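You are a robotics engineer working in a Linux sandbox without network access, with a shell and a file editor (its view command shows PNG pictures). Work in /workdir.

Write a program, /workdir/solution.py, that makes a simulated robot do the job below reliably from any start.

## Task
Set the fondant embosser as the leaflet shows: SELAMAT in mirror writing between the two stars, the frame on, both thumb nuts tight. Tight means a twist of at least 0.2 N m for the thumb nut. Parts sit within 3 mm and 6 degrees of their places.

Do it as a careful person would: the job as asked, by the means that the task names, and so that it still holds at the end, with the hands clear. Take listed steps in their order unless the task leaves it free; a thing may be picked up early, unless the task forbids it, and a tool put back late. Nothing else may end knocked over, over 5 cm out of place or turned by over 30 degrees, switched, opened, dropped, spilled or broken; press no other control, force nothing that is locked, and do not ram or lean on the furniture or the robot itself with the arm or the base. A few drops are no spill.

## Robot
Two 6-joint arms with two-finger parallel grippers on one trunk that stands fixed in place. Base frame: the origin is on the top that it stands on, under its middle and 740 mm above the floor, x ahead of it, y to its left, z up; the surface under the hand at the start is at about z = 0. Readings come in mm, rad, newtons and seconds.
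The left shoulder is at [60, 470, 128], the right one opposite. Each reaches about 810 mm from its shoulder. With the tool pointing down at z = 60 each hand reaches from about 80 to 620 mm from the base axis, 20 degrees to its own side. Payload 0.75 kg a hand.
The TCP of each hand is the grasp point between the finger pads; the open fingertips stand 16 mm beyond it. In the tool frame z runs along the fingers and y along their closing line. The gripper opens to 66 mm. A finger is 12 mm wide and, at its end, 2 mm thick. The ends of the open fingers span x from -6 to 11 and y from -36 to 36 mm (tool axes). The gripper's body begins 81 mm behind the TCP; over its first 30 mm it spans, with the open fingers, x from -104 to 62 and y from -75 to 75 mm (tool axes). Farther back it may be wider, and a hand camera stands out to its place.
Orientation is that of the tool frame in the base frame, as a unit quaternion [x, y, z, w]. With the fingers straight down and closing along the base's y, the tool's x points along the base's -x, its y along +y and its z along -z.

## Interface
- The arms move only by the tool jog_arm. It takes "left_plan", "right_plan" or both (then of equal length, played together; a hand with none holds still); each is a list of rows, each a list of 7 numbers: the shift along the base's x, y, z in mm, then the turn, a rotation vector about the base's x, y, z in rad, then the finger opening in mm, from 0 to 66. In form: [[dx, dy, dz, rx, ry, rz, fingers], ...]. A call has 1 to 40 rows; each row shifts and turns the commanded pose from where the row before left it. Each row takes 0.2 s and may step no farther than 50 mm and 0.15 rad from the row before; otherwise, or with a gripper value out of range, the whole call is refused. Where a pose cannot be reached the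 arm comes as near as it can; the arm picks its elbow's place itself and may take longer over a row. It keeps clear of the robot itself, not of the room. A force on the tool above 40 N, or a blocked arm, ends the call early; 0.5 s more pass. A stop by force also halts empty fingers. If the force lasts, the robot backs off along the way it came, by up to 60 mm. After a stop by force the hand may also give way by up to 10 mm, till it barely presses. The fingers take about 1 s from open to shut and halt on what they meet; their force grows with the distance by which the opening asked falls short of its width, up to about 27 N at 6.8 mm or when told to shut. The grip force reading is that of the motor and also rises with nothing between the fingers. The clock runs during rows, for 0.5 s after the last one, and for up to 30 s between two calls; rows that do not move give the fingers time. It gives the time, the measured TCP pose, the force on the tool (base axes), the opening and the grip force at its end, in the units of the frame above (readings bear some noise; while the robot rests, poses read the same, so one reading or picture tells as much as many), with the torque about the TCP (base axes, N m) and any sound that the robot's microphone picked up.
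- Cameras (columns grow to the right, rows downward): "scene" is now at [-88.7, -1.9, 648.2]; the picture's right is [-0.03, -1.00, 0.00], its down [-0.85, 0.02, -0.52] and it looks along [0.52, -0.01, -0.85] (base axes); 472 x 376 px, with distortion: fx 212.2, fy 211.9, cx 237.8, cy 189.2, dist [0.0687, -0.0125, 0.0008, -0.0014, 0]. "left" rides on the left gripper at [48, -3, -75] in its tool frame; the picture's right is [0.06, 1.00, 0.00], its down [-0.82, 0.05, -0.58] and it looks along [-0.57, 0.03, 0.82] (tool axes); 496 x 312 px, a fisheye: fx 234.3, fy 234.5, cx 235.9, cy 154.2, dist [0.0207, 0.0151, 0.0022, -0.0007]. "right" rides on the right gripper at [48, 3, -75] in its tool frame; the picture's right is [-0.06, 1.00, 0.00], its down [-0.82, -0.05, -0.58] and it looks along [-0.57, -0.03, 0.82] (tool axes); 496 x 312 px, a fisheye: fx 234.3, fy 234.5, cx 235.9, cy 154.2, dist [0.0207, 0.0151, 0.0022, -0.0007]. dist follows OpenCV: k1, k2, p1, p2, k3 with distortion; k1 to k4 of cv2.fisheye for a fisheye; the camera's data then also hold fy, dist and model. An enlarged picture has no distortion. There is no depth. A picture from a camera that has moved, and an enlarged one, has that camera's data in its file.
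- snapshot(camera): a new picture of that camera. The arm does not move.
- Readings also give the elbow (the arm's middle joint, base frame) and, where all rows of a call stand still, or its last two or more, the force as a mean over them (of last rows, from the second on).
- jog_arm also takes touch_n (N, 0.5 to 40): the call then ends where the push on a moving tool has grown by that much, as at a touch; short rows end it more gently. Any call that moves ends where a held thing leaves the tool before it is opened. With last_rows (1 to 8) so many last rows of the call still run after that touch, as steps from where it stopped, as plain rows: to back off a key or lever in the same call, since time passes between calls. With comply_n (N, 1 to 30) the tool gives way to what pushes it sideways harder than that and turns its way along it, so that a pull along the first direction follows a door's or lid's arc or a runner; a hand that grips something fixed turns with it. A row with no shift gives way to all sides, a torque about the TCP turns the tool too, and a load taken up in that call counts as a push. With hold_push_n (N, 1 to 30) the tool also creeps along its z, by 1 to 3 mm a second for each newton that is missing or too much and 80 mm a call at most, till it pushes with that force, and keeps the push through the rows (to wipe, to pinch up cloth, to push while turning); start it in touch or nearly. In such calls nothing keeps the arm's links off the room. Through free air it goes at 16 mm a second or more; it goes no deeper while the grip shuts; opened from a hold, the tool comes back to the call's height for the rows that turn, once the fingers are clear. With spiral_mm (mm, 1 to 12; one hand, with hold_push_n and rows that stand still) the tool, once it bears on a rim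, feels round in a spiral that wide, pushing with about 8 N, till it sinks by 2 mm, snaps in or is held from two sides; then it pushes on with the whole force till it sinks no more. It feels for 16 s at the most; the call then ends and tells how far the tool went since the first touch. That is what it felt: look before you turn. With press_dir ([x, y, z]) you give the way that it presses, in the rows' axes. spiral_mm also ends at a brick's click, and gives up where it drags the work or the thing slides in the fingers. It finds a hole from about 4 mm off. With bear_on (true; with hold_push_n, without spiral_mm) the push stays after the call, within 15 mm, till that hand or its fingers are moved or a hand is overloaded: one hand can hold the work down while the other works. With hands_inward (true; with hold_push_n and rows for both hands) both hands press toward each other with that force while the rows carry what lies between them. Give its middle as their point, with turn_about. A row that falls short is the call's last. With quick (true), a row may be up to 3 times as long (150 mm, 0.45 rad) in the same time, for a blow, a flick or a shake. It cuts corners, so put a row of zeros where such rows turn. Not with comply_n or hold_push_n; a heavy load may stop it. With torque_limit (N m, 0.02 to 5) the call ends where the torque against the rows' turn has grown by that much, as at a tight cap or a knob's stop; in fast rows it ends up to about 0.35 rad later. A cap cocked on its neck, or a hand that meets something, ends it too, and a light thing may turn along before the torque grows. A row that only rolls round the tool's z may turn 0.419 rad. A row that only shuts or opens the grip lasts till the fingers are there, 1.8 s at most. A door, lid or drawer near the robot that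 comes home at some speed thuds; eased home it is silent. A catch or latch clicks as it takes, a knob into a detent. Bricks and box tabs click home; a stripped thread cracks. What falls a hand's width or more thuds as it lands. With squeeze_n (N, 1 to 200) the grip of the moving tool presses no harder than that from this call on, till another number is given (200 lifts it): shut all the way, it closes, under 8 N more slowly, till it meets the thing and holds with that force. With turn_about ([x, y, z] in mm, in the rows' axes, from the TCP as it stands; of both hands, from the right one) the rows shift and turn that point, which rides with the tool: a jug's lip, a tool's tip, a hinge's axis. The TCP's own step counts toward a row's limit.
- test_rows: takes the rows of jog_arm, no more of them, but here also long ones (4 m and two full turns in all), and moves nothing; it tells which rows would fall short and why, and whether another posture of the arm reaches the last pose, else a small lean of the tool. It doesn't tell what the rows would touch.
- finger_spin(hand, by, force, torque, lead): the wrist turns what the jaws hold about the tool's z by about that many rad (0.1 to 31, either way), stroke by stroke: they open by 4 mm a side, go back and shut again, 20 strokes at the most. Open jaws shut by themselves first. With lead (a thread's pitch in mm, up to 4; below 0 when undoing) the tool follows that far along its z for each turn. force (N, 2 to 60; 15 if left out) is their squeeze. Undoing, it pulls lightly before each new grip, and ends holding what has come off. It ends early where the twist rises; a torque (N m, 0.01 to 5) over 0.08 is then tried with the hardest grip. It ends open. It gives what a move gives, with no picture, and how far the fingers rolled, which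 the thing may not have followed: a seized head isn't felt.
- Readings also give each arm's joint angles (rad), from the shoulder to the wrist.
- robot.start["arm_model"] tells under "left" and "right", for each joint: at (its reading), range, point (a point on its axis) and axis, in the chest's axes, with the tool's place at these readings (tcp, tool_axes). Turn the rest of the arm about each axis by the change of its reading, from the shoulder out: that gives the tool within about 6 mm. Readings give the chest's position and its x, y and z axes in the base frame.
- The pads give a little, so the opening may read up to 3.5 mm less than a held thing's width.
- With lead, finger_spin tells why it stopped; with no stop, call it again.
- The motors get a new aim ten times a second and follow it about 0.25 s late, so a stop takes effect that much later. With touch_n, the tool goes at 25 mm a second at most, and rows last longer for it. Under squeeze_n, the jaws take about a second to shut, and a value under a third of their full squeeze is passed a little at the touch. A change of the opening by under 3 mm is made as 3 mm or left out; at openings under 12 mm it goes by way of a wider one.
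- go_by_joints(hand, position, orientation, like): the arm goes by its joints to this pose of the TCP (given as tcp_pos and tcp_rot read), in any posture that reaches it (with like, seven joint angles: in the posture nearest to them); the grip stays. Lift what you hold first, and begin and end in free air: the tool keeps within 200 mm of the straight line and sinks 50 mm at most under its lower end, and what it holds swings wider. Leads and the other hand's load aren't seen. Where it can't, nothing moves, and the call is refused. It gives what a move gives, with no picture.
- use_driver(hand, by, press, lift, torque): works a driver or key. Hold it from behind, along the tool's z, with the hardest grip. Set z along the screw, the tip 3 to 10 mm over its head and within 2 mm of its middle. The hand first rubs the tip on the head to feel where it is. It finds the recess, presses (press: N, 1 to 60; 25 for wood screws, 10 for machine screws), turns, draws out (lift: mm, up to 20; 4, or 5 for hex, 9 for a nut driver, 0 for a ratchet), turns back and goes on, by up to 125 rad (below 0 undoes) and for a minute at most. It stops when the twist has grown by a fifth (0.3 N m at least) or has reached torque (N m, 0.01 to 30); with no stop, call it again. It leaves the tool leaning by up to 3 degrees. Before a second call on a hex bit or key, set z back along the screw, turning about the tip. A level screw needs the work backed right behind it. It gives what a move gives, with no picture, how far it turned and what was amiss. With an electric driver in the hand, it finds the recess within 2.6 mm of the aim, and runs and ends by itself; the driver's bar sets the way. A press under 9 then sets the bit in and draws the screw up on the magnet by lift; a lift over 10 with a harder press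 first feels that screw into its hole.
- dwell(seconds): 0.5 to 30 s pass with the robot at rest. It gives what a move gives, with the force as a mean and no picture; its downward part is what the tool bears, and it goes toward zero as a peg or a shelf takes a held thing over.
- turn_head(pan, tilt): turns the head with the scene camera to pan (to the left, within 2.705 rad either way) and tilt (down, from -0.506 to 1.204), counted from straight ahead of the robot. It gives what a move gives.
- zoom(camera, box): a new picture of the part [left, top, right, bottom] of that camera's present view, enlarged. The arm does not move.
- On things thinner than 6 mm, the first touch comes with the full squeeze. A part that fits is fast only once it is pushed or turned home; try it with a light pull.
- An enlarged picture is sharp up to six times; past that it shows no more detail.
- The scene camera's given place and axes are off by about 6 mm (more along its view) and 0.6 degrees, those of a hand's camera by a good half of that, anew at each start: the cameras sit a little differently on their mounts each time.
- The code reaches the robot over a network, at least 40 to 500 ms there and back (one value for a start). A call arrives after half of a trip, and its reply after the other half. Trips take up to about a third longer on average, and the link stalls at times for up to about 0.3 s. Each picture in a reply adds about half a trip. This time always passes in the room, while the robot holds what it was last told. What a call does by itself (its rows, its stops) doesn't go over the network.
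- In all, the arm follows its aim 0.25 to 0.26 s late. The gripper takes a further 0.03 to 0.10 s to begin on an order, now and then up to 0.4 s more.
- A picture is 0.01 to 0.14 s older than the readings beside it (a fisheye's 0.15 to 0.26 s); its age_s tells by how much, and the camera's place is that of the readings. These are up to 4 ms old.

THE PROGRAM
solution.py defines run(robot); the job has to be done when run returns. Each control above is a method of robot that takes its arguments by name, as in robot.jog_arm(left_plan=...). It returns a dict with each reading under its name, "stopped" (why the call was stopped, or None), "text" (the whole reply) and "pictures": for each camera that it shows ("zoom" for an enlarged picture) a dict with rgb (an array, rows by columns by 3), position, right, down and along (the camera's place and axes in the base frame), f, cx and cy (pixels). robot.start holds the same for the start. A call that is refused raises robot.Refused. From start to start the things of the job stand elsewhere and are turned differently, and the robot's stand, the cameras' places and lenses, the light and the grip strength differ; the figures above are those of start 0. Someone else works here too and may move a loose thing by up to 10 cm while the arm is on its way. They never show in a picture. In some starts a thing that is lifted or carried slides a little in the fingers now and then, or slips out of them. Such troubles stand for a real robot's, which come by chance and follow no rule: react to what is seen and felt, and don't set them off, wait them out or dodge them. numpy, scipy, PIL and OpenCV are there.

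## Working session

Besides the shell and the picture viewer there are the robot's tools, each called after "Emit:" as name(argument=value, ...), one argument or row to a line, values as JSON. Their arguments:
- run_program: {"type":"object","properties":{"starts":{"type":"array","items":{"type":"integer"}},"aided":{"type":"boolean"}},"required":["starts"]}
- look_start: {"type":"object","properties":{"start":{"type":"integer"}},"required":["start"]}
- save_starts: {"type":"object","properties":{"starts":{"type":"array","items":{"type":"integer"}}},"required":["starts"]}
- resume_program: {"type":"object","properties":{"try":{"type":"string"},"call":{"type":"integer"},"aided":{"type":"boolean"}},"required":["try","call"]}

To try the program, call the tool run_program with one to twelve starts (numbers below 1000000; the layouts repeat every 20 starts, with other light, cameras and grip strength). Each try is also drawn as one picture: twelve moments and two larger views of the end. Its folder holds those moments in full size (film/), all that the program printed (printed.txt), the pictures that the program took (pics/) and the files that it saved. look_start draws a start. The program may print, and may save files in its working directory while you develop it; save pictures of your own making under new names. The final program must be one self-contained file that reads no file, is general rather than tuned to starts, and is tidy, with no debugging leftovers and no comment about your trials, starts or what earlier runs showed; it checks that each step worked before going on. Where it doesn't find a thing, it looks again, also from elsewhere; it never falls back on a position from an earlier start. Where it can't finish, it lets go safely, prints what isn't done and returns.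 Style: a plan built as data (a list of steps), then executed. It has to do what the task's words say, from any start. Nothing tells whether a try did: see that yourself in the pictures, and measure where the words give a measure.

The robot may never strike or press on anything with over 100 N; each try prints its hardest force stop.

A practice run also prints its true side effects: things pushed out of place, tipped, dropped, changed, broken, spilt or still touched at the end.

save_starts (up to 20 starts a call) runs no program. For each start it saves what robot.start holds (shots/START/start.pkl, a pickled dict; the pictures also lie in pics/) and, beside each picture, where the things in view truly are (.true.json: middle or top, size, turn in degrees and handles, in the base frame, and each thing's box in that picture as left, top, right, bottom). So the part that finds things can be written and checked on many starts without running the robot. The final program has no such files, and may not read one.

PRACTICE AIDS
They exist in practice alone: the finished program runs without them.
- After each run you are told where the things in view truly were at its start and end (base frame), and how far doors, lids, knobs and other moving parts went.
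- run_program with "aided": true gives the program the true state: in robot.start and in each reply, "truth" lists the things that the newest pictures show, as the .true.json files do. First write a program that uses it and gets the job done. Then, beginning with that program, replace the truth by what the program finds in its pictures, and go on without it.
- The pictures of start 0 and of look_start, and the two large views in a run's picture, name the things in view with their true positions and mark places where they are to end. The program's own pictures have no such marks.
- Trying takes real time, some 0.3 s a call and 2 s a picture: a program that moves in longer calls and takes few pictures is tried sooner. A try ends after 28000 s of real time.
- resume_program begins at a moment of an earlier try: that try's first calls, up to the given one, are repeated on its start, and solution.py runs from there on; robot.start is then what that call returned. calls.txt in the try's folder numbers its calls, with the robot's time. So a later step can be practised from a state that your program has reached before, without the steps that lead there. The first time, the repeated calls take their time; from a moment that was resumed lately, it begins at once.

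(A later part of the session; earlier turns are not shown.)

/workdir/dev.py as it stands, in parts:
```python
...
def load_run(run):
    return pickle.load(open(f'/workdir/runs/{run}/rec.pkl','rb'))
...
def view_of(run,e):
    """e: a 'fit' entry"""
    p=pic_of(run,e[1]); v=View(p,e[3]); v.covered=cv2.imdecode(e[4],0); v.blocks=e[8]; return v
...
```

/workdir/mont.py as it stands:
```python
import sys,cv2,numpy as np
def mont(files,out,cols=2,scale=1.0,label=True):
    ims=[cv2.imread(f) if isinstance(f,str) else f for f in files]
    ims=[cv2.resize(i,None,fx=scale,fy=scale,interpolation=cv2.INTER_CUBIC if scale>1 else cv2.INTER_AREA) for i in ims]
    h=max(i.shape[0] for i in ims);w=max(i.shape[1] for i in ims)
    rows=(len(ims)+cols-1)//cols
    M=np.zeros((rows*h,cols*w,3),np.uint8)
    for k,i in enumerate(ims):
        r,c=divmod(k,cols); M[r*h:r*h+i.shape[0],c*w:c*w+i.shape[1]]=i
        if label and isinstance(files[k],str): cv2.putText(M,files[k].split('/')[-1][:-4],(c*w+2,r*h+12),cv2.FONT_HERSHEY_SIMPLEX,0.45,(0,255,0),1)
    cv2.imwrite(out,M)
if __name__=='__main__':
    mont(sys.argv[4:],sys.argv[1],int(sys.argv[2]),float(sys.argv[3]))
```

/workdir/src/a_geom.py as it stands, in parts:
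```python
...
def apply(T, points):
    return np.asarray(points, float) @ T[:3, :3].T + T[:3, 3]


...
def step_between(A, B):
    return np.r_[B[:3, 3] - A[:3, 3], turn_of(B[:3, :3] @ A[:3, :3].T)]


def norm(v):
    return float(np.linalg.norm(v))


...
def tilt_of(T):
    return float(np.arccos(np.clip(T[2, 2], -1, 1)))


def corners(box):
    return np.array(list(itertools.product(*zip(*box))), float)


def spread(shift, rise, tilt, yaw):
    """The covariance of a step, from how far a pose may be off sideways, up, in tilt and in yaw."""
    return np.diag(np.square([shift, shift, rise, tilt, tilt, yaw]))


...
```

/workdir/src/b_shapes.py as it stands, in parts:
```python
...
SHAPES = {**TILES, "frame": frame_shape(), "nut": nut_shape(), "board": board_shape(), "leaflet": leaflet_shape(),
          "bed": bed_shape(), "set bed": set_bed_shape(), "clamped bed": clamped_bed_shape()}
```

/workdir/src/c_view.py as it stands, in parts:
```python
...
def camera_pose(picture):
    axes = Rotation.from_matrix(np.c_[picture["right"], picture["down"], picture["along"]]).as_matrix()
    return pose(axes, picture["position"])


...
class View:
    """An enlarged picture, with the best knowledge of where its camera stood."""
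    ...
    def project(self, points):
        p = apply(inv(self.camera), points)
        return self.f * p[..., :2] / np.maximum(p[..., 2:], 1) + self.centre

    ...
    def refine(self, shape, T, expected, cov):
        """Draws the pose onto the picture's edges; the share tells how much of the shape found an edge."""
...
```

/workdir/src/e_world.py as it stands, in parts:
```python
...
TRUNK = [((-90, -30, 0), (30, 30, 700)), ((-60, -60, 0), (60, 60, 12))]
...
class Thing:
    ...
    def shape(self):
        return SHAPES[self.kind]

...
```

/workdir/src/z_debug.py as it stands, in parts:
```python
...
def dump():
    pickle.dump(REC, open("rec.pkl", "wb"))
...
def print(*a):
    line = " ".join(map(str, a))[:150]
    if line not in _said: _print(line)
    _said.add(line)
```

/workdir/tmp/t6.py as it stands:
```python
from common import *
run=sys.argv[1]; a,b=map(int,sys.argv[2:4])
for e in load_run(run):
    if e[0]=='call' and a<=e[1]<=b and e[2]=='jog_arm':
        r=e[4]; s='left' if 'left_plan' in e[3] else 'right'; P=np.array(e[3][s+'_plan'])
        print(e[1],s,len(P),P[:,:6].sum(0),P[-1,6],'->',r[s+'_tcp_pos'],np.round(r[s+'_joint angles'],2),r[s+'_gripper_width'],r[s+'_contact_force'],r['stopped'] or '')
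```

```bash
cd /workdir/tmp; python3 t6.py 039_start9 211 300 | cut -c1-190
```

```text
211 right 6 [  2.91  -0.94 -22.65   0.01  -0.     0.01] 0.0 -> [307.4, -65.1, 59.1] [1.01 0.5  0.   1.43 0.04 1.23 2.65] 24.8 [0.6, 1.0, 2.0] 
213 right 5 [-0.95  1.06  0.08  0.01  0.    0.  ] 0.0 -> [306.6, -64.9, 57.7] [1.01 0.5  0.   1.43 0.04 1.23 2.65] 24.8 [-0.9, 0.2, 0.5] 
214 right 5 [ 0.3   0.13 -0.01  0.   -0.    0.  ] 0.0 -> [306.6, -65.0, 57.2] [1.01 0.5  0.   1.43 0.04 1.23 2.65] 24.8 [-1.0, -1.0, 1.4] 
215 right 5 [ 0.04  0.31  0.01  0.   -0.   -0.  ] 0.0 -> [306.7, -65.0, 56.8] [1.01 0.5  0.   1.43 0.04 1.23 2.65] 24.8 [-2.2, -4.3, -0.2] 
216 right 5 [ 1.52  2.67 20.34  0.04 -0.02 -0.01] 0.0 -> [306.4, -64.5, 56.8] [1.01 0.5  0.   1.43 0.04 1.22 2.65] 24.8 [-0.6, 1.1, -2.4] 
217 right 5 [ 0.13  0.19  0.77  0.   -0.    0.01] 0.0 -> [307.1, -63.1, 59.3] [1.01 0.5  0.   1.43 0.04 1.22 2.64] 24.8 [3.0, 5.5, -0.9] 
218 right 5 [-0.69 -1.02 -0.05 -0.01  0.    0.  ] 0.0 -> [306.8, -64.0, 59.6] [1.01 0.5  0.   1.43 0.04 1.22 2.64] 24.8 [0.9, 2.4, -2.7] 
219 right 8 [ -2.61  -4.03 -30.96  -0.05   0.04   0.  ] 0.0 -> [306.3, -64.9, 52.2] [1.01 0.51 0.   1.43 0.04 1.22 2.64] 24.8 [-3.2, -1.2, 6.8] 
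221 right 6 [ 0.    0.01  0.04  0.   -0.    0.  ] 0.0 -> [306.3, -64.9, 52.2] [1.01 0.51 0.   1.43 0.04 1.22 2.64] 24.8 [1.5, 2.0, 7.6] 
223 right 6 [-0.02 -0.03 -0.2  -0.    0.    0.  ] 0.0 -> [306.3, -64.8, 52.1] [1.01 0.51 0.   1.43 0.04 1.22 2.64] 24.8 [2.6, 3.1, 14.2] 
225 right 6 [-0.04 -0.06 -0.39 -0.    0.   -0.  ] 0.0 -> [306.3, -64.8, 52.1] [1.01 0.51 0.   1.43 0.04 1.22 2.64] 24.8 [-1.0, -2.9, 5.3] 
227 right 6 [ 2.64  4.09 31.23  0.05 -0.04  0.  ] 0.0 -> [305.7, -64.9, 53.7] [1.01 0.51 0.   1.43 0.04 1.22 2.64] 24.8 [1.1, 2.6, -5.6] 
228 right 5 [-1.29 -0.67 -0.53 -0.03 -0.04 -0.  ] 0.0 -> [306.2, -65.4, 56.1] [ 1.02  0.5   0.    1.43 -0.    1.22  2.68] 24.8 [1.3, 1.5, -2.6] 
229 right 5 [-0.16 -0.26 -0.01 -0.    0.    0.01] 0.0 -> [305.5, -66.9, 56.5] [ 1.03  0.5   0.    1.43 -0.    1.23  2.67] 24.8 [0.7, 0.6, -2.1] 
230 right 5 [-0.09  1.61  0.06  0.01  0.   -0.01] 0.0 -> [306.1, -65.1, 57.7] [ 1.03  0.5   0.    1.43 -0.    1.23  2.68] 24.8 [2.5, 4.5, -1.5] 
231 right 5 [-0.64 -1.03 -0.04 -0.01  0.   -0.  ] 0.0 -> [304.9, -65.7, 58.5] [ 1.03  0.5   0.    1.43 -0.    1.23  2.68] 24.8 [1.3, 2.1, -2.1] 
232 right 5 [ 1.76  0.59  0.03  0.   -0.01 -0.  ] 0.0 -> [305.9, -65.6, 58.3] [ 1.03  0.5   0.    1.43 -0.01  1.23  2.68] 24.8 [0.8, 1.6, -2.3] 
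233 right 5 [-0.  0.  0.  0.  0. -0.] 0.0 -> [305.9, -65.6, 58.3] [ 1.03  0.5   0.    1.43 -0.01  1.23  2.68] 24.8 [1.3, 0.8, -1.9] 
234 right 8 [ -2.44  -3.97 -29.97  -0.05   0.03   0.  ] 0.0 -> [305.0, -64.5, 51.8] [ 1.03  0.51  0.    1.43 -0.01  1.22  2.69] 24.8 [-0.2, 0.0, 5.2] 
236 right 6 [ 2.45  3.98 30.03  0.05 -0.03  0.  ] 0.0 -> [305.7, -63.4, 58.5] [ 1.03  0.5   0.    1.43 -0.01  1.22  2.69] 24.8 [3.4, 6.3, -2.2] 
237 right 5 [ -1.06  -4.66 -21.23  -0.05   0.02   0.01] 0.0 -> [306.6, -66.9, 57.3] [ 1.03  0.5   0.    1.44 -0.02  1.23  2.68] 24.8 [-1.3, -1.3, 1.2] 
238 right 5 [-1.37  0.85  0.01  0.    0.01  0.  ] 0.0 -> [306.0, -66.7, 56.7] [ 1.03  0.5   0.    1.44 -0.01  1.23  2.68] 24.8 [1.1, 1.6, 2.0] 
239 right 5 [ 0.7   1.52 -0.01  0.01 -0.    0.  ] 0.0 -> [306.0, -66.8, 56.3] [ 1.03  0.5   0.    1.44 -0.01  1.23  2.68] 24.8 [-3.1, -6.7, 3.0] 
240 right 5 [-0.06  0.21  0.    0.    0.    0.  ] 0.0 -> [305.8, -66.3, 56.3] [ 1.03  0.5   0.    1.44 -0.01  1.22  2.67] 24.8 [-1.2, -2.6, 5.1] 
241 right 5 [-0.  0.  0. -0.  0. -0.] 0.0 -> [305.8, -66.3, 56.3] [ 1.03  0.5   0.    1.44 -0.01  1.22  2.68] 24.8 [-2.3, -3.4, 3.7] 
242 right 5 [-0.  0.  0. -0.  0. -0.] 0.0 -> [305.9, -66.2, 56.3] [ 1.03  0.5   0.    1.44 -0.01  1.22  2.68] 24.8 [-1.7, -2.9, 4.0] 
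243 right 7 [-0.84 -1.36 -8.96 -0.02  0.01  0.  ] 0.0 -> [306.1, -65.8, 56.5] [ 1.03  0.5   0.    1.44 -0.01  1.22  2.68] 24.8 [-2.7, -4.9, 12.0] 
245 right 5 [ 1.69  1.24 10.18 -0.03  0.01  0.01] 0.0 -> [305.4, -66.7, 55.9] [ 1.03  0.53  0.    1.39 -0.01  1.28  2.67] 24.8 [-3.2, -5.5, 1.1] 
246 right 5 [ 2.12  2.32 -0.14  0.01 -0.01  0.  ] 0.0 -> [305.7, -65.8, 55.8] [ 1.03  0.53  0.    1.39 -0.01  1.28  2.67] 24.8 [-2.8, -4.9, 8.2] 
247 right 5 [ 0.43 -0.27 -0.   -0.   -0.   -0.01] 0.0 -> [305.9, -65.5, 55.8] [ 1.03  0.53  0.    1.39 -0.02  1.28  2.67] 24.8 [-2.1, -3.0, 11.6] 
248 right 5 [ 0.3  -0.19 -0.   -0.   -0.   -0.  ] 0.0 -> [306.1, -65.3, 55.8] [ 1.03  0.53  0.    1.39 -0.02  1.28  2.67] 24.8 [-3.5, -5.0, 7.8] 
249 right 5 [ 0.11 -0.07 -0.   -0.   -0.   -0.  ] 0.0 -> [306.3, -65.1, 55.8] [ 1.03  0.53  0.    1.39 -0.02  1.28  2.67] 24.8 [-2.0, -2.0, 8.0] 
250 right 5 [-0.58 -0.98  0.04 -0.    0.   -0.  ] 0.0 -> [306.3, -65.0, 55.8] [ 1.03  0.53  0.    1.39 -0.02  1.28  2.67] 24.8 [-2.3, -4.5, 2.8] 
251 right 7 [-0.71 -1.15 -7.75 -0.01  0.01 -0.  ] 0.0 -> [306.6, -64.6, 55.7] [ 1.03  0.53  0.    1.38 -0.02  1.28  2.68] 24.8 [-5.5, -7.1, 10.0] 
253 right 5 [-0.53 -1.58  0.1  -0.01  0.    0.  ] 0.0 -> [306.7, -64.2, 55.7] [ 1.03  0.53  0.    1.38 -0.02  1.28  2.68] 24.8 [-0.7, -0.9, 9.2] 
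254 right 5 [-0.29 -0.91  0.06 -0.    0.    0.  ] 0.0 -> [306.7, -64.3, 55.7] [ 1.03  0.54  0.    1.38 -0.02  1.29  2.68] 24.8 [-3.4, -2.2, 7.4] 
255 right 5 [-0.29 -1.04  0.08 -0.01  0.    0.  ] 0.0 -> [306.8, -64.4, 55.7] [ 1.03  0.54  0.    1.38 -0.02  1.29  2.68] 24.8 [0.6, 1.7, 8.1] 
256 right 5 [-0.17 -0.26  0.02 -0.    0.   -0.  ] 0.0 -> [306.8, -65.5, 55.8] [ 1.03  0.54  0.    1.38 -0.02  1.3   2.68] 24.8 [-0.2, -0.3, 8.0] 
257 right 5 [ 0.   -0.   -0.    0.    0.    0.01] 0.0 -> [306.7, -65.7, 55.8] [ 1.03  0.54  0.    1.38 -0.02  1.3   2.68] 24.8 [-1.0, -0.2, 7.4] 
258 right 5 [ 0. -0. -0.  0.  0.  0.] 0.0 -> [306.7, -65.8, 55.8] [ 1.03  0.54  0.    1.38 -0.02  1.3   2.68] 24.8 [-1.1, -0.1, 7.1] 
259 right 7 [-0.35 -0.57 -3.56 -0.01  0.    0.  ] 0.0 -> [306.5, -66.0, 55.8] [ 1.03  0.54  0.    1.38 -0.02  1.3   2.67] 24.8 [-0.8, 0.1, 7.9] 
261 right 5 [ 0.39  2.33 -0.18  0.01 -0.   -0.  ] 0.0 -> [306.6, -65.8, 55.7] [ 1.03  0.54  0.    1.37 -0.02  1.3   2.67] 24.8 [-4.3, -5.9, 12.5] 
262 right 5 [-0.46  0.11  0.01  0.    0.   -0.  ] 0.0 -> [306.7, -65.7, 55.7] [ 1.03  0.54  0.    1.37 -0.02  1.3   2.67] 24.8 [-0.2, -0.8, 14.2] 
263 right 5 [-0.05  0.28 -0.02  0.    0.   -0.  ] 0.0 -> [306.6, -65.1, 55.2] [ 1.03  0.54  0.    1.37 -0.02  1.3   2.67] 24.8 [0.3, 0.3, 14.6] 
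264 right 5 [ 2.55  4.15 31.03  0.06 -0.03  0.  ] 0.0 -> [306.2, -65.0, 55.3] [ 1.03  0.54  0.    1.37 -0.02  1.3   2.67] 24.8 [0.9, 0.6, -3.5] 
265 right 5 [ 0.43 -0.14  0.87  0.   -0.    0.  ] 0.0 -> [307.4, -63.9, 59.0] [ 1.03  0.53  0.    1.38 -0.02  1.29  2.67] 24.8 [3.1, 7.2, 0.2] 
266 right 5 [ -1.87  -3.04 -22.07  -0.04   0.03   0.  ] 0.0 -> [307.2, -65.2, 57.1] [ 1.03  0.53  0.    1.38 -0.02  1.29  2.67] 24.8 [0.1, -0.2, 1.3] 
267 right 8 [-0.81 -1.32 -8.67 -0.02  0.01 -0.  ] 0.0 -> [306.7, -65.4, 55.4] [ 1.03  0.53  0.    1.38 -0.02  1.29  2.67] 24.8 [-1.0, 0.0, 10.7] 
269 right 5 [ 1.36  2.17 28.42  0.11 -0.07 -0.  ] 0.0 -> [306.8, -65.0, 57.8] [ 1.03  0.49  0.    1.45 -0.02  1.2   2.67] 24.8 [4.5, 7.1, -0.2] 
270 right 5 [-1.1  -1.79 -0.1  -0.01  0.01 -0.  ] 0.0 -> [305.9, -67.3, 57.0] [ 1.03  0.48  0.    1.46 -0.02  1.2   2.68] 24.8 [4.8, 7.1, -1.1] 
271 right 5 [ 0.59  3.44  0.17  0.02 -0.    0.  ] 0.0 -> [305.5, -66.5, 57.3] [ 1.03  0.48  0.    1.46 -0.02  1.19  2.68] 24.8 [1.3, 1.3, -1.9] 
272 right 5 [ 0.15  0.25  0.02  0.   -0.   -0.  ] 0.0 -> [305.5, -65.6, 56.6] [ 1.03  0.48  0.    1.47 -0.02  1.18  2.68] 24.8 [4.2, 6.0, -0.9] 
273 right 5 [ 0.9  -0.56 -0.01 -0.   -0.    0.  ] 0.0 -> [305.7, -65.8, 56.6] [ 1.03  0.48  0.    1.47 -0.02  1.18  2.67] 24.8 [0.3, 1.2, -2.0] 
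274 right 5 [ 0.08 -0.05 -0.   -0.   -0.   -0.01] 0.0 -> [305.9, -66.4, 56.6] [ 1.03  0.48  0.    1.47 -0.02  1.18  2.67] 24.8 [1.7, 2.9, -2.1] 
275 right 8 [ -2.22  -3.6  -27.12  -0.05   0.03  -0.  ] 0.0 -> [305.4, -66.2, 56.1] [ 1.03  0.48  0.    1.47 -0.02  1.18  2.68] 24.8 [-1.4, -1.8, 8.1] 
277 right 5 [ 1.35  1.35  0.02  0.01 -0.01  0.  ] 0.0 -> [305.4, -66.0, 56.1] [ 1.03  0.48  0.    1.47 -0.02  1.18  2.68] 24.8 [-3.1, -4.3, 10.6] 
278 right 5 [ 0.31  0.03  0.    0.   -0.   -0.  ] 0.0 -> [305.5, -65.7, 56.1] [ 1.03  0.48  0.    1.47 -0.02  1.18  2.68] 24.8 [-5.3, -7.7, 12.5] 
279 right 5 [ 0.18 -0.11  0.   -0.   -0.   -0.  ] 0.0 -> [305.7, -64.6, 51.4] [ 1.03  0.49  0.    1.47 -0.02  1.18  2.67] 25.0 [-2.2, -1.6, 7.1] 
280 right 5 [ 1.58  2.28 29.79  0.04 -0.03 -0.  ] 0.0 -> [305.5, -65.2, 57.8] [ 1.03  0.48  0.    1.47 -0.02  1.18  2.68] 25.0 [1.7, 2.8, -1.8] 
281 right 5 [ 0.59 -0.36  0.   -0.   -0.    0.  ] 0.0 -> [307.6, -65.5, 59.6] [ 1.03  0.48  0.    1.47 -0.03  1.18  2.68] 25.0 [1.2, 2.6, -2.4] 
282 right 5 [ -2.69  -2.05 -21.64  -0.04   0.03  -0.  ] 0.0 -> [307.3, -65.4, 57.8] [ 1.03  0.48  0.    1.47 -0.02  1.18  2.68] 25.0 [0.3, 1.2, 2.4] 
283 right 8 [-0.88 -1.44 -9.48 -0.02  0.01  0.  ] 0.0 -> [307.2, -65.4, 56.0] [ 1.03  0.48  0.    1.47 -0.02  1.18  2.68] 25.0 [-1.1, -2.9, 10.2] 
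285 right 5 [-0.65  0.03  0.    0.    0.   -0.  ] 0.0 -> [307.2, -65.4, 56.0] [ 1.03  0.48  0.    1.47 -0.02  1.18  2.68] 25.0 [-0.9, -1.5, 10.1] 
286 right 5 [-0.42 -0.16  0.   -0.    0.   -0.  ] 0.0 -> [307.1, -65.7, 55.9] [ 1.03  0.48  0.    1.47 -0.02  1.18  2.68] 25.0 [-0.8, -2.9, 8.0] 
287 right 5 [-1.03  0.22  0.01  0.    0.01  0.  ] 0.0 -> [307.0, -65.8, 55.9] [ 1.03  0.48  0.    1.47 -0.01  1.18  2.68] 25.0 [-0.3, -1.4, 8.5] 
288 right 5 [-0.51  0.25  0.01  0.    0.    0.  ] 0.0 -> [306.8, -65.8, 55.9] [ 1.03  0.48  0.    1.47 -0.01  1.18  2.68] 25.0 [-0.8, -3.6, 10.5] 
289 right 5 [-0.04 -0.    0.    0.    0.    0.  ] 0.0 -> [306.7, -65.7, 55.7] [ 1.03  0.48  0.    1.47 -0.01  1.18  2.67] 25.0 [-0.8, -2.5, 9.0] 
290 right 5 [-0.22  0.03  0.    0.    0.   -0.  ] 0.0 -> [306.7, -65.6, 55.7] [ 1.03  0.48  0.    1.47 -0.01  1.18  2.67] 25.0 [0.9, -0.8, 9.9] 
291 right 7 [-0.04 -0.07 -0.44 -0.    0.    0.  ] 0.0 -> [306.0, -66.0, 55.8] [ 1.03  0.48  0.    1.47 -0.01  1.18  2.66] 25.0 [-1.0, -2.2, 10.6] 
293 right 5 [ 0.62 -0.39 -0.01 -0.   -0.    0.  ] 0.0 -> [305.9, -66.0, 55.8] [ 1.03  0.48  0.    1.47 -0.01  1.18  2.66] 25.0 [-1.4, -4.3, 10.4] 
294 right 5 [ 0.2  -0.13 -0.   -0.   -0.   -0.  ] 0.0 -> [305.9, -66.0, 55.8] [ 1.03  0.48  0.    1.47 -0.01  1.18  2.66] 25.0 [-0.7, -0.6, 11.1] 
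295 right 5 [ 0.13 -0.08 -0.   -0.   -0.   -0.  ] 0.0 -> [305.9, -66.0, 55.8] [ 1.03  0.48  0.    1.47 -0.01  1.18  2.66] 25.0 [1.8, 3.9, 12.5] 
296 right 5 [ 0.12 -0.07 -0.   -0.   -0.   -0.  ] 0.0 -> [305.9, -65.9, 55.8] [ 1.03  0.48  0.    1.47 -0.01  1.18  2.66] 25.0 [0.4, 1.2, 11.1] 
297 right 5 [ 0.14 -0.09 -0.   -0.   -0.   -0.  ] 0.0 -> [305.7, -65.9, 55.8] [ 1.03  0.48  0.    1.47 -0.02  1.18  2.67] 25.0 [-2.4, -3.4, 9.9] 
298 right 5 [ 0.84 -0.52 -0.   -0.   -0.   -0.  ] 0.0 -> [305.7, -65.9, 55.8] [ 1.03  0.48  0.    1.47 -0.02  1.18  2.67] 25.0 [-1.2, -0.9, 11.9] 
299 right 7 [ 0.03  0.04  0.26  0.   -0.    0.  ] 0.0 -> [305.5, -66.7, 55.8] [ 1.03  0.48  0.    1.47 -0.02  1.19  2.68] 25.0 [-1.0, -1.6, 10.8] 
300 right 5 [ 1.55  2.58 65.    0.06 -0.03 -0.  ] 0.0 -> [304.3, -67.7, 89.0] [ 1.03  0.44  0.    1.41 -0.02  1.28  2.67] 25.0 [-0.2, -0.5, -4.2] 
```

```bash
cd /workdir/tmp; cat > t10.py <<'E'
from common import *
run=sys.argv[1]; a,b=map(int,sys.argv[2:4]); names=sys.argv[4:]
for e in load_run(run):
    if e[0]=='call' and a<=e[1]<=b and e[4].get('truth'):
        print(e[1],e[2],[(t['name'][:9],t['centre'],t['yaw'],t.get('tilt')) for t in e[4]['truth'] if any(n in t['name'] for n in names) and abs(t['centre'][0]-305)<30 and abs(t['centre'][1]+65)<200])
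E
python3 t10.py 039_start9 208 346 "letter L" bed | cut -c1-200 | awk 'NR%2==0' | head -50; python3 t6.py 039_start9 337 345
```

```text
209 jog_arm [('embosser ', [305.0, -35.0, 34.0], -90.0, 0)]
211 jog_arm [('embosser ', [305.0, -35.0, 34.0], -90.0, 0)]
213 jog_arm [('embosser ', [305.0, -35.0, 34.0], -90.0, 0)]
215 jog_arm [('embosser ', [305.0, -35.0, 34.0], -90.0, 0)]
217 jog_arm [('embosser ', [305.0, -35.0, 34.0], -90.0, 0)]
219 jog_arm [('embosser ', [305.0, -35.0, 34.0], -90.0, 0)]
221 jog_arm [('embosser ', [305.0, -35.0, 34.0], -90.0, 0)]
223 jog_arm [('embosser ', [305.0, -35.0, 34.0], -90.0, 0)]
225 jog_arm [('embosser ', [305.0, -35.0, 34.0], -90.0, 0)]
227 jog_arm [('embosser ', [305.0, -35.0, 34.0], -90.0, 0)]
229 jog_arm [('embosser ', [305.0, -35.0, 34.0], -90.0, 0)]
231 jog_arm [('embosser ', [305.0, -35.0, 34.0], -90.0, 0)]
233 jog_arm [('embosser ', [305.0, -35.0, 34.0], -90.0, 0)]
235 zoom [('embosser ', [305.0, -35.0, 34.0], -90.0, 0)]
237 jog_arm [('embosser ', [305.0, -35.0, 34.0], -90.0, 0)]
239 jog_arm [('embosser ', [305.0, -35.0, 34.0], -90.0, 0)]
241 jog_arm [('embosser ', [305.0, -35.0, 34.0], -90.0, 0)]
243 jog_arm [('embosser ', [305.0, -35.0, 34.0], -90.0, 0)]
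245 jog_arm [('embosser ', [305.0, -35.0, 34.0], -90.0, 0)]
247 jog_arm [('embosser ', [305.0, -35.0, 34.0], -90.0, 0)]
249 jog_arm [('embosser ', [305.0, -35.0, 34.0], -90.0, 0)]
251 jog_arm [('embosser ', [305.0, -35.0, 34.0], -90.0, 0)]
253 jog_arm [('embosser ', [305.0, -35.0, 34.0], -90.0, 0)]
255 jog_arm [('embosser ', [305.0, -35.0, 34.0], -90.0, 0)]
257 jog_arm [('embosser ', [305.0, -35.0, 34.0], -90.0, 0)]
259 jog_arm [('embosser ', [305.0, -35.0, 34.0], -90.0, 0)]
261 jog_arm [('embosser ', [305.0, -35.0, 34.0], -90.0, 0)]
263 jog_arm [('embosser ', [305.0, -35.0, 34.0], -90.0, 0)]
265 jog_arm [('embosser ', [305.0, -35.0, 34.0], -90.0, 0)]
267 jog_arm [('embosser ', [305.0, -35.0, 34.0], -90.0, 0)]
269 jog_arm [('embosser ', [305.0, -35.0, 34.0], -90.0, 0)]
271 jog_arm [('embosser ', [305.0, -35.0, 34.0], -90.0, 0)]
273 jog_arm [('embosser ', [305.0, -35.0, 34.0], -90.0, 0)]
275 jog_arm [('embosser ', [305.0, -35.0, 34.0], -90.0, 0)]
277 jog_arm [('embosser ', [305.0, -35.0, 34.0], -90.0, 0)]
279 jog_arm [('embosser ', [305.0, -35.0, 34.0], -90.0, 0)]
281 jog_arm [('embosser ', [305.0, -35.0, 34.0], -90.0, 0)]
283 jog_arm [('embosser ', [305.0, -35.0, 34.0], -90.0, 0)]
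285 jog_arm [('embosser ', [305.0, -35.0, 34.0], -90.0, 0)]
287 jog_arm [('embosser ', [305.0, -35.0, 34.0], -90.0, 0)]
289 jog_arm [('embosser ', [305.0, -35.0, 34.0], -90.0, 0)]
291 jog_arm [('embosser ', [305.0, -35.0, 34.0], -90.0, 0)]
293 jog_arm [('embosser ', [305.0, -35.0, 34.0], -90.0, 0)]
295 jog_arm [('embosser ', [305.0, -35.0, 34.0], -90.0, 0)]
297 jog_arm [('embosser ', [305.0, -35.0, 34.0], -90.0, 0)]
299 jog_arm [('embosser ', [305.0, -35.0, 34.0], -90.0, 0)]
301 jog_arm [('embosser ', [305.0, -35.0, 34.0], -90.0, 0)]
303 jog_arm [('embosser ', [305.0, -35.0, 34.0], -90.0, 0)]
305 jog_arm [('embosser ', [305.0, -35.0, 34.0], -90.0, 0)]
307 zoom [('embosser ', [305.0, -35.0, 34.0], -90.0, 0)]
337 right 6 [ -0.56  -0.4  -22.43   0.     0.01  -0.  ] 0.0 -> [306.5, -61.4, 59.9] [ 1.01  0.51  0.    1.41  0.04  1.24 -0.49] 24.8 [1.1, 1.4, 2.6] 
339 right 5 [ 0.58  0.92 -0.01  0.   -0.   -0.  ] 0.0 -> [306.6, -61.5, 57.9] [ 1.01  0.51  0.    1.41  0.04  1.24 -0.5 ] 24.8 [-1.2, 0.3, 1.6] 
340 right 5 [ 1.61  2.61 21.73  0.04 -0.02 -0.  ] 0.0 -> [307.1, -60.7, 60.5] [ 1.01  0.51  0.    1.41  0.04  1.24 -0.49] 24.8 [2.1, 5.6, -1.3] 
341 right 5 [-0.    0.    0.   -0.   -0.    0.01] 0.0 -> [307.0, -60.9, 60.3] [ 1.01  0.51  0.    1.41  0.04  1.24 -0.49] 24.8 [2.8, 5.4, -1.1] 
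342 right 8 [ -2.48  -4.01 -31.17  -0.06   0.03  -0.  ] 0.0 -> [305.9, -62.1, 52.2] [ 1.01  0.52  0.    1.42  0.04  1.23 -0.49] 24.8 [-1.1, -1.8, 5.1] 
344 right 3 [0. 0. 0. 0. 0. 0.] 38.0 -> [305.3, -62.9, 48.9] [ 1.01  0.52  0.    1.42  0.04  1.23 -0.49] 37.8 [-0.6, -1.5, 1.1] 
```

```bash
cd /workdir/tmp; cat s4.py; python3 - <<'E'
from common import *
for e in load_run('039_start9'):
    if e[0]=='call' and e[1] in (212,220,226,244,292,343) and e[4].get('truth'):
        print(e[1],[(t['name'],t['centre'],t['yaw'],t.get('tilt')) for t in e[4]['truth'] if 'L' in t['name'] or ' l' in t['name']])
E
python3 s4.py 039_start9 212 220 226 244 292 343
```

```text
from common import *
run=sys.argv[1]; ns=list(map(int,sys.argv[2:]))
R=load_run(run); ims=[]
for n in ns:
    F=[e for e in R if e[0]=='fit' and e[1]==n]
    v=view_of(run,F[-1]); k=1.5
    im=cv2.resize(v.rgb[...,::-1],None,fx=k,fy=k,interpolation=cv2.INTER_CUBIC)
    for e,col in zip(F,[(0,255,0),(0,0,255),(255,0,0)]):
        if e[2] in SHAPES:
            for u in view_of(run,e).edges_of(SHAPES[e[2]],e[7][0])[0]: cv2.circle(im,(int(round(((u[0]+.5)*k-.5)*16)),int(round(((u[1]+.5)*k-.5)*16))),20,col,-1,cv2.LINE_AA,4)
    cv2.putText(im,str(n)+' '+' '.join('%s %.2f'%(e[2],e[7][1]) for e in F),(5,20),0,0.6,(255,255,0),2); ims.append(cv2.resize(im,(744,744)))
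while len(ims)%2: ims.append(0*ims[0])
cv2.imwrite('a.png',np.vstack([np.hstack(ims[k:k+2]) for k in range(0,len(ims),2)]))
212 [('letter l tile', [306.0, -60.0, 46.0], -90.0, 1), ('fondant embosser leaflet', [620.0, 1.0, 133.0], -94.0, 0)]
220 [('letter l tile', [305.0, -60.0, 39.0], -90.0, 1), ('fondant embosser leaflet', [620.0, 1.0, 133.0], -94.0, 0)]
226 [('letter l tile', [305.0, -60.0, 39.0], -90.0, 1), ('fondant embosser leaflet', [620.0, 1.0, 133.0], -94.0, 0)]
244 [('letter l tile', [305.0, -61.0, 43.0], -90.0, 2), ('fondant embosser leaflet', [620.0, 1.0, 133.0], -94.0, 0)]
292 [('letter l tile', [305.0, -61.0, 43.0], -89.0, 2), ('fondant embosser leaflet', [620.0, 1.0, 133.0], -94.0, 0)]
343 [('letter l tile', [305.0, -60.0, 39.0], -90.0, 2), ('fondant embosser leaflet', [620.0, 1.0, 133.0], -94.0, 0)]
```

View /workdir/tmp/a.png

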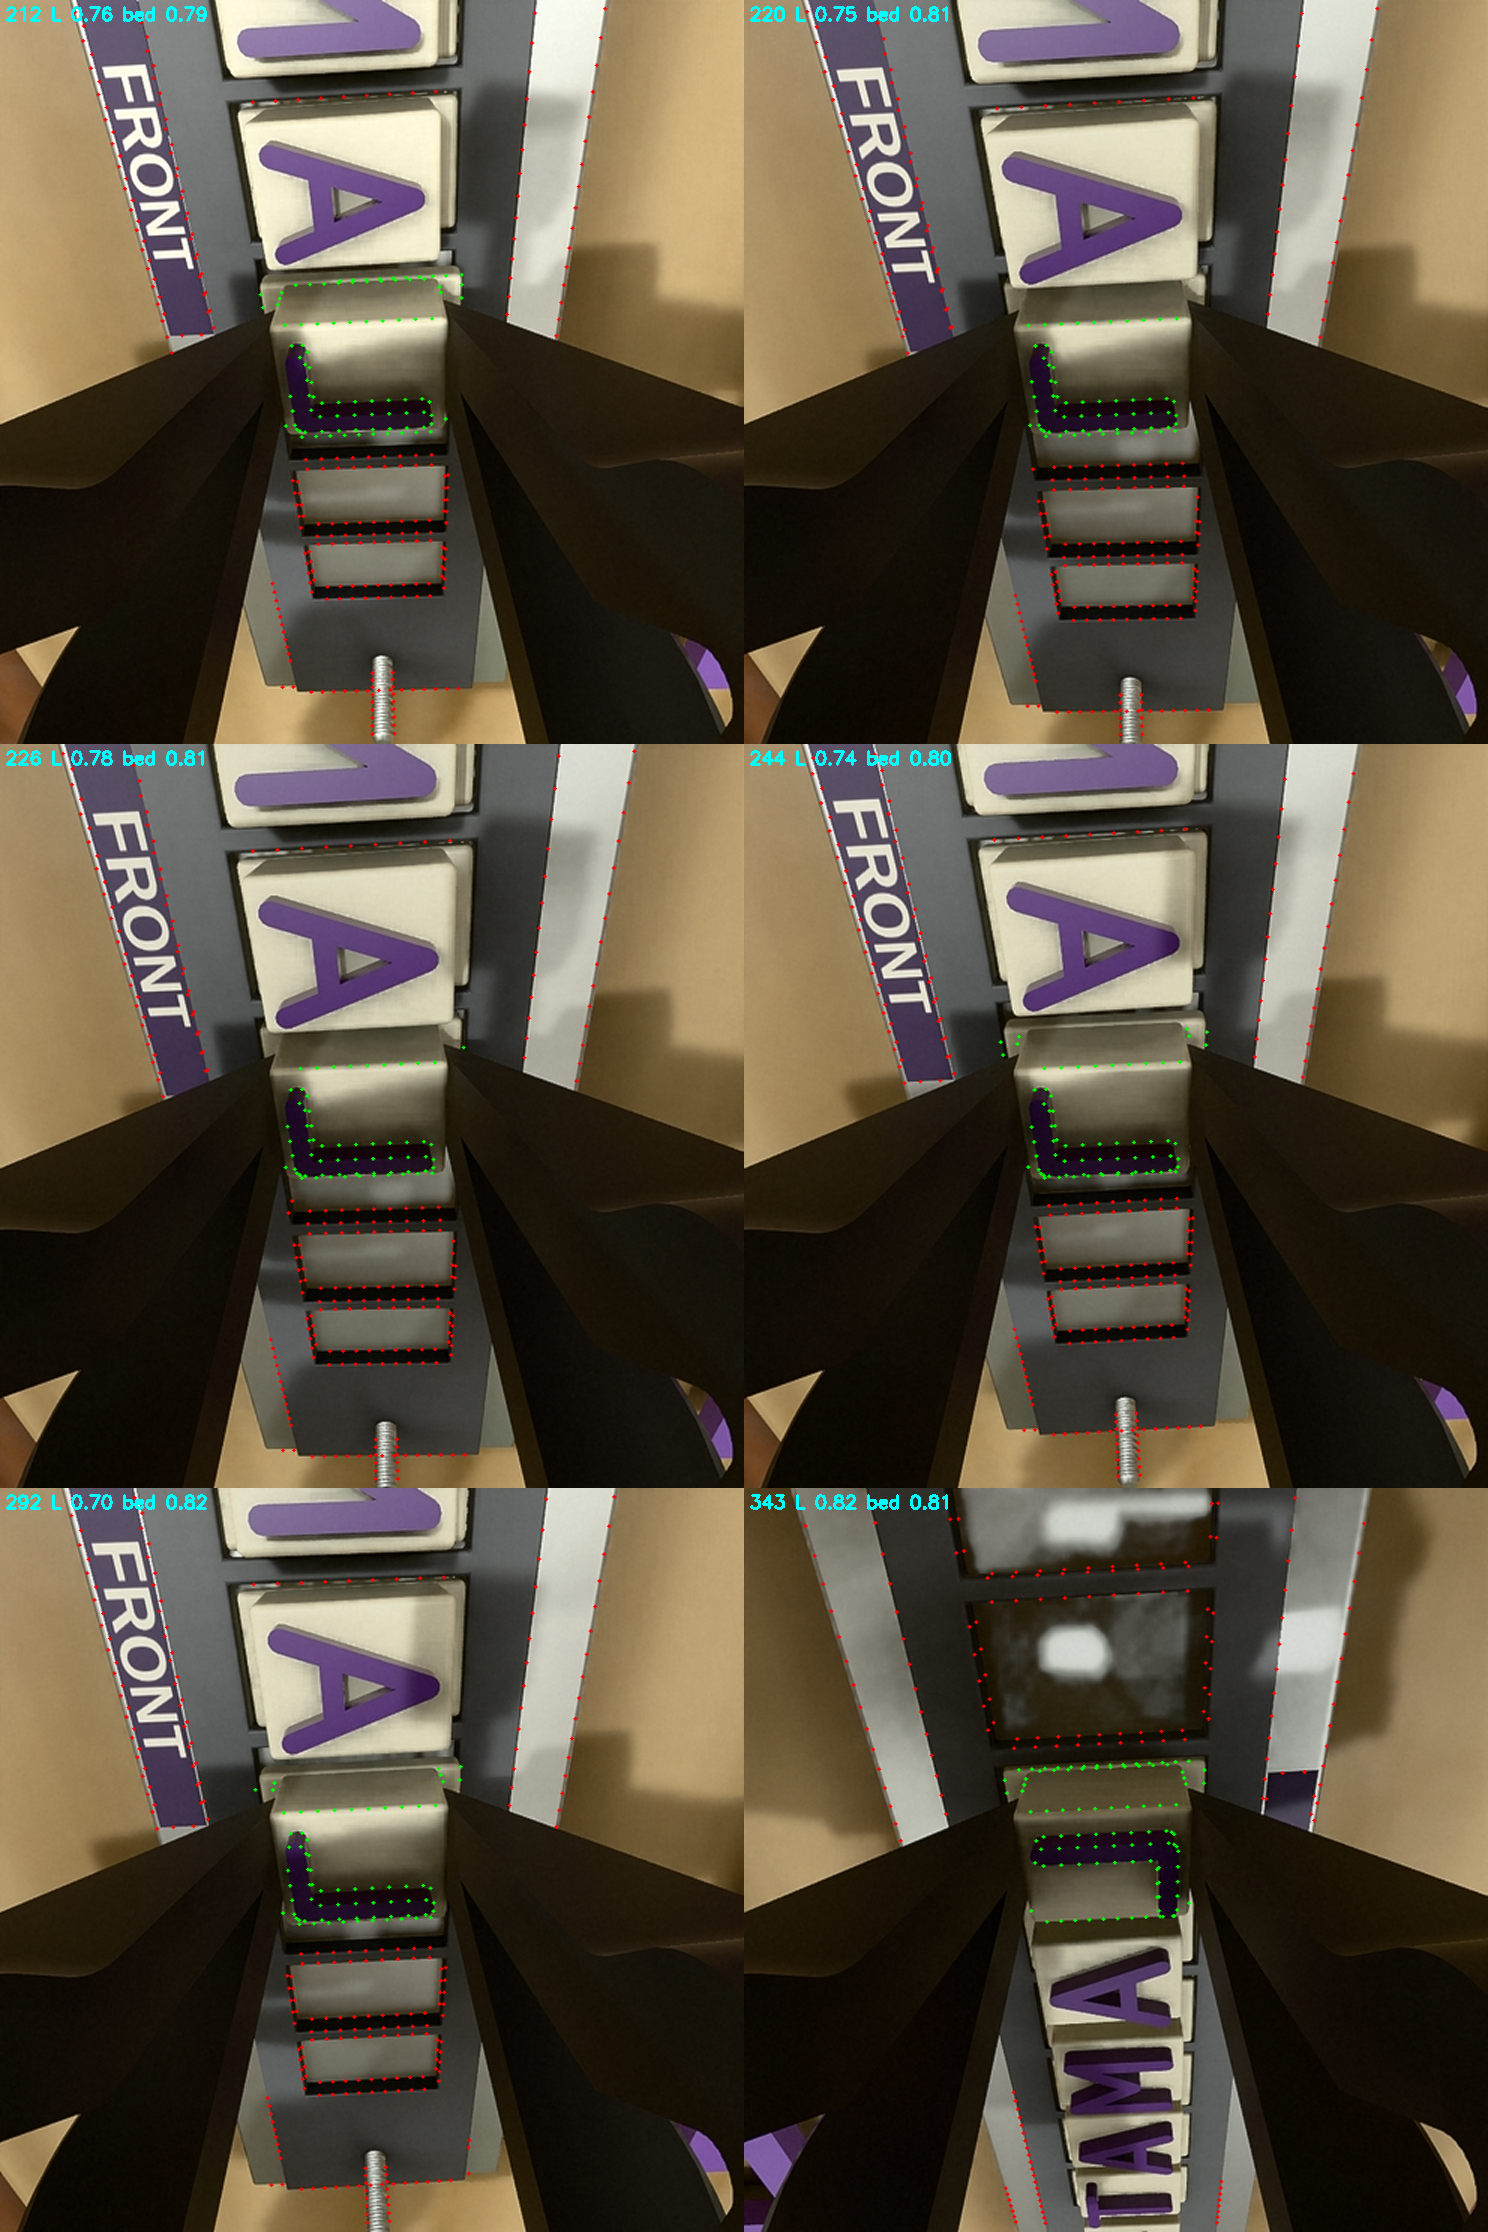

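```bash
cd /workdir/tmp; cat ../dev.py | head -40; cat > t11.py <<'E'
from common import *
W=spread(2.5,2.5,0.07,0.02); rows=[]
for run in sys.argv[1:]:
    R=load_run(run); last=None
    for e in R:
        if e[0]=='fit' and e[2] in SHAPES and np.allclose(e[6],W):
            v=view_of(run,e); sh=SHAPES[e[2]]
            first = last is None or e[2]!=last[0] or e[1]-last[1]>12
            last=(e[2],e[1])
            t=v.refine(sh,e[5],e[5],spread(0.15,0.15,0.003,0.003))
            s=step_between(e[5],e[7][0])
            rows.append((run[-2:],e[1],e[2],first,e[7][1],e[7][1]-t.share,norm(s[:3]),np.degrees(norm(s[3:]))))
pickle.dump(rows,open('t11.pkl','wb'))
for first in (True,False):
  for kinds in ('TAMLES*',['frame'],['nut']):
    A=np.array([r[4:] for r in rows if r[3]==first and r[2] in list(kinds)])
    print(first,kinds,len(A),'gain pct',np.percentile(A[:,1],[10,50,75,90,97]).round(3).tolist(),'shift',np.percentile(A[:,2],[50,75,90,97]),'turn',np.percentile(A[:,3],[50,75,90,97]))
for r in rows:
    if not r[3] and (r[6]>0.9 or r[7]>1.5 or r[5]>0.04): print(*[round(x,2) if isinstance(x,float) else x for x in r])
E
python3 t11.py 039_start0 039_start9 039_start11 039_start12 039_start13 037_start26 037_start28 037_start34 037_start37
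```

```text
import glob,pickle,json,time,sys
for f in sorted(glob.glob('/workdir/src/[a-y]_*.py')): exec(compile(open(f).read(),f,'exec'))
from mont import mont
np.set_printoptions(precision=2,suppress=True,linewidth=170)
def draw(v,shape,T,im=None,col=(0,255,0)):
    im=v.rgb[...,::-1].copy() if im is None else im
    for u in v.edges_of(shape,T)[0]: cv2.circle(im,(int(round(u[0]*16)),int(round(u[1]*16))),12,col,-1,cv2.LINE_AA,4)
    return im
import os
def load_run(run):
    return pickle.load(open(f'/workdir/runs/{run}/rec.pkl','rb'))
@functools.cache
def _pics(run):
    ns=[e[1] for e in load_run(run) if e[0]=='call' and e[2]=='zoom']
    fs=sorted(glob.glob(f'/workdir/runs/{run}/pics/*_zoom.png'),key=lambda f:int(os.path.basename(f).split('_')[0]))
    return dict(zip(ns,fs))
def pic_of(run,n):
    f=_pics(run)[n]; p=json.load(open(f[:-4]+'.json')); p['rgb']=cv2.imread(f)[...,::-1].copy(); return p
def view_of(run,e):
    """e: a 'fit' entry"""
    p=pic_of(run,e[1]); v=View(p,e[3]); v.covered=cv2.imdecode(e[4],0); v.blocks=e[8]; return v
def big(v,items,box=None,k=3):
    im=cv2.resize(v.rgb[...,::-1],None,fx=k,fy=k,interpolation=cv2.INTER_CUBIC)
    for (shape,T,col) in items:
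        for u in v.edges_of(shape,T)[0]: cv2.circle(im,(int(round(((u[0]+.5)*k-.5)*16)),int(round(((u[1]+.5)*k-.5)*16))),18,col,-1,cv2.LINE_AA,4)
    return im if box is None else im[box[1]*k:box[3]*k,box[0]*k:box[2]*k]
True TAMLES* 95 gain pct [0.005, 0.023, 0.039, 0.062, 0.125] shift [0.72 1.   1.35 1.76] turn [0.43 0.62 1.31 2.84]
True ['frame'] 9 gain pct [0.006, 0.016, 0.029, 0.032, 0.033] shift [1.18 1.35 1.77 1.77] turn [1.15 1.41 2.04 2.12]
True ['nut'] 27 gain pct [0.037, 0.083, 0.118, 0.141, 0.153] shift [1.4  1.75 1.92 2.25] turn [0.68 0.99 1.07 1.33]
False TAMLES* 190 gain pct [0.001, 0.011, 0.02, 0.042, 0.064] shift [0.49 0.69 0.83 1.17] turn [0.36 0.7  1.23 1.8 ]
False ['frame'] 38 gain pct [-0.001, 0.006, 0.014, 0.03, 0.048] shift [0.36 0.52 0.67 0.89] turn [0.28 0.54 0.71 0.89]
False ['nut'] 36 gain pct [0.004, 0.019, 0.035, 0.048, 0.075] shift [0.4  0.47 0.56 0.65] turn [0.4  0.64 1.11 1.75]
t0 66 * False 0.79 0.02 0.92 0.94
t0 88 T False 0.8 0.03 1.03 0.91
t0 113 A False 0.8 0.01 1.21 1.5
t0 121 A False 0.79 0.02 0.94 0.44
t0 227 E False 0.76 0.06 0.86 1.82
t0 348 frame False 0.8 0.04 1.05 0.24
t0 553 nut False 0.75 0.5 2.17 1.76
t9 260 L False 0.76 0.06 1.42 2.04
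t9 268 L False 0.78 0.04 0.51 1.65
t9 276 L False 0.71 0.08 0.4 1.27
t9 370 E False 0.78 0.16 1.38 1.73
t9 562 nut False 0.75 0.04 0.4 1.08
11 217 E False 0.8 0.12 1.27 2.39
11 327 frame False 0.79 0.05 0.12 0.9
11 503 nut False 0.8 0.05 0.63 1.04
12 121 T False 0.84 0.05 0.88 0.89
12 139 T False 0.78 0.05 0.67 0.44
12 274 E False 0.79 0.05 0.53 1.43
12 340 * False 0.82 0.04 0.41 0.21
13 108 A False 0.81 0.05 1.27 1.27
13 212 E False 0.7 0.06 0.82 0.29
13 220 E False 0.72 0.06 1.15 2.95
13 229 E False 0.76 0.1 0.82 1.8
13 394 nut False 0.78 0.08 0.66 1.97
28 80 T False 0.77 0.06 0.86 2.62
28 219 E False 0.78 0.06 0.82 1.44
34 65 * False 0.81 0.07 0.79 1.78
34 84 T False 0.8 0.04 0.61 0.27
34 145 M False 0.83 0.01 0.96 0.67
34 196 L False 0.72 0.03 0.96 0.53
34 216 E False 0.74 0.04 1.2 3.2
34 224 E False 0.77 0.07 0.9 1.58
34 356 frame False 0.78 0.08 0.5 1.36
34 414 nut False 0.79 0.07 0.46 1.42
37 108 A False 0.81 0.06 0.71 0.72
```

```bash
cd /workdir/tmp; cat > t12.py <<'E'
from common import *
W=spread(2.5,2.5,0.07,0.02)
for run,name,a,b in (('039_start13','letter e',205,240),('037_start34','letter e',205,230),('039_start11','letter e',205,225),('037_start28','letter t',70,85)):
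    R=load_run(run); tr={e[1]:e[4].get('truth') for e in R if e[0]=='call'}
    for e in R:
        if e[0]=='fit' and e[2] in SHAPES and np.allclose(e[6],W) and a<=e[1]<=b:
            T=e[7][0]; print(run,e[1],e[2],round(e[7][1],2),apply(T,12.25*Z),round(np.degrees(tilt_of(T)),1),[(t['centre'],t['tilt']) for t in tr[e[1]] or [] if name in t['name']])
E
python3 t12.py; grep -A28 "STEP seat the E" ../runs/039_start13/notes.txt | grep "OFF\|SEATED"
```

```text
039_start13 210 E 0.69 [305.49 -90.46  70.96] 2.4 [([305.0, -83.0, 69.0], 1)]
039_start13 212 E 0.7 [304.88 -93.19  48.04] 0.1 [([305.0, -86.0, 47.0], 1)]
039_start13 220 E 0.72 [306.28 -92.92  43.75] 3.3 [([306.0, -85.0, 42.0], 1)]
039_start13 229 E 0.76 [305.14 -91.52  39.7 ] 1.8 [([305.0, -84.0, 39.0], 2)]
037_start34 214 E 0.7 [299.42 -85.01  72.02] 2.3 [([305.0, -84.0, 70.0], 1)]
037_start34 216 E 0.74 [300.81 -85.82  46.09] 2.9 [([306.0, -84.0, 45.0], 1)]
037_start34 224 E 0.77 [300.84 -86.01  39.65] 2.0 [([306.0, -85.0, 39.0], 2)]
039_start11 205 E 0.75 [304.67 -79.32  70.  ] 0.7 [([304.0, -84.0, 69.0], 2)]
039_start11 207 E 0.76 [304.73 -79.18  44.97] 0.4 [([305.0, -84.0, 44.0], 1)]
039_start11 215 E 0.73 [304.54 -78.45  41.31] 1.6 [([305.0, -83.0, 40.0], 1)]
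039_start11 217 E 0.8 [304.67 -79.03  39.22] 1.2 [([304.0, -83.0, 39.0], 1)]
037_start28 78 T 0.8 [304.03  39.11  68.23] 2.6 [([308.0, 36.0, 67.0], 2)]
037_start28 80 T 0.77 [303.82  42.04  52.34] 2.9 [([306.0, 39.0, 52.0], 2)]
  OFF [ 0.36  1.46 32.88  2.22 -0.15 -0.  ] 33.3
  OFF [-0.18 -1.56  9.73 -0.   -0.13  0.39] 9.77
  OFF [ 1.16 -2.23  5.34 -3.24 -0.72 -0.23] 6.13
  OFF [-0.27  0.49  1.14  1.39  1.19  0.03] 1.74
  SEATED [ 0.26  0.62  0.58  0.27 -0.04 -0.29]
```

```bash
cd /workdir/tmp; python3 - <<'E'
from common import *
W=spread(2.5,2.5,0.07,0.02); n=0
for f in sorted(glob.glob('../runs/03*/rec.pkl')+glob.glob('../runs/02[5-9]*/rec.pkl')):
    run=f.split('/')[2]; R=load_run(run)
    for e in R:
        if e[0]=='fit' and e[2] in SHAPES and np.allclose(e[6],W):
            n+=1; s=step_between(e[5],e[7][0])
            if norm(s[:3])>2.4 or np.degrees(norm(s[3:]))>3.5 or e[7][1]<0.62: print(run,e[1],e[2],round(e[7][1],2),np.r_[s[:3],np.degrees(s[3:])])
print(n)
E
```

```text
035_start0 278 S 0.8 [-0.51  0.04 -3.55  1.07  0.3   0.06]
035_start0 368 frame 0.78 [-0.03 -1.11 -4.95  0.49 -0.38  0.02]
035_start0 424 nut 0.78 [ 0.03 -1.17  0.59 -5.61  0.17  0.02]
035_start10 181 T 0.75 [ 0.42 -0.62 -1.97  3.13  1.91 -0.13]
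035_start5 68 T 0.79 [-0.38 -0.6  -3.5   0.21  0.04 -0.24]
035_start6 168 T 0.83 [ 0.13  0.26 -1.68 -0.62  4.38 -0.22]
039_start15 181 L 0.8 [-0.03 -0.49 -2.83 -0.44 -0.06 -0.31]
802
```

```bash
cd /workdir/tmp; cat > p1.py <<'E'
from common import *
def panos(run): return [e for e in load_run(run) if e[0]=='pano']
def pview(e):
    p=dict(e[1]); p['rgb']=cv2.imdecode(p['rgb'],1); return View(p,e[2]@camera_pose(p))
if __name__=='__main__':
    ims=[]
    for run in sys.argv[1:]:
        e=panos(run)[0]; v=pview(e); im=v.rgb[...,::-1].copy()
        for b in TRUNK:
            for u in v.project(corners((b[0],np.minimum(b[1],300)))): cv2.circle(im,tuple(np.int32(u).tolist()),5,(0,0,255),-1)
        ims.append(cv2.resize(im,(1500,int(1500*im.shape[0]/im.shape[1]))))
    cv2.imwrite('a.png',np.vstack(ims))
E
python3 p1.py 039_start15 039_start12
```

```text
(no output)
```

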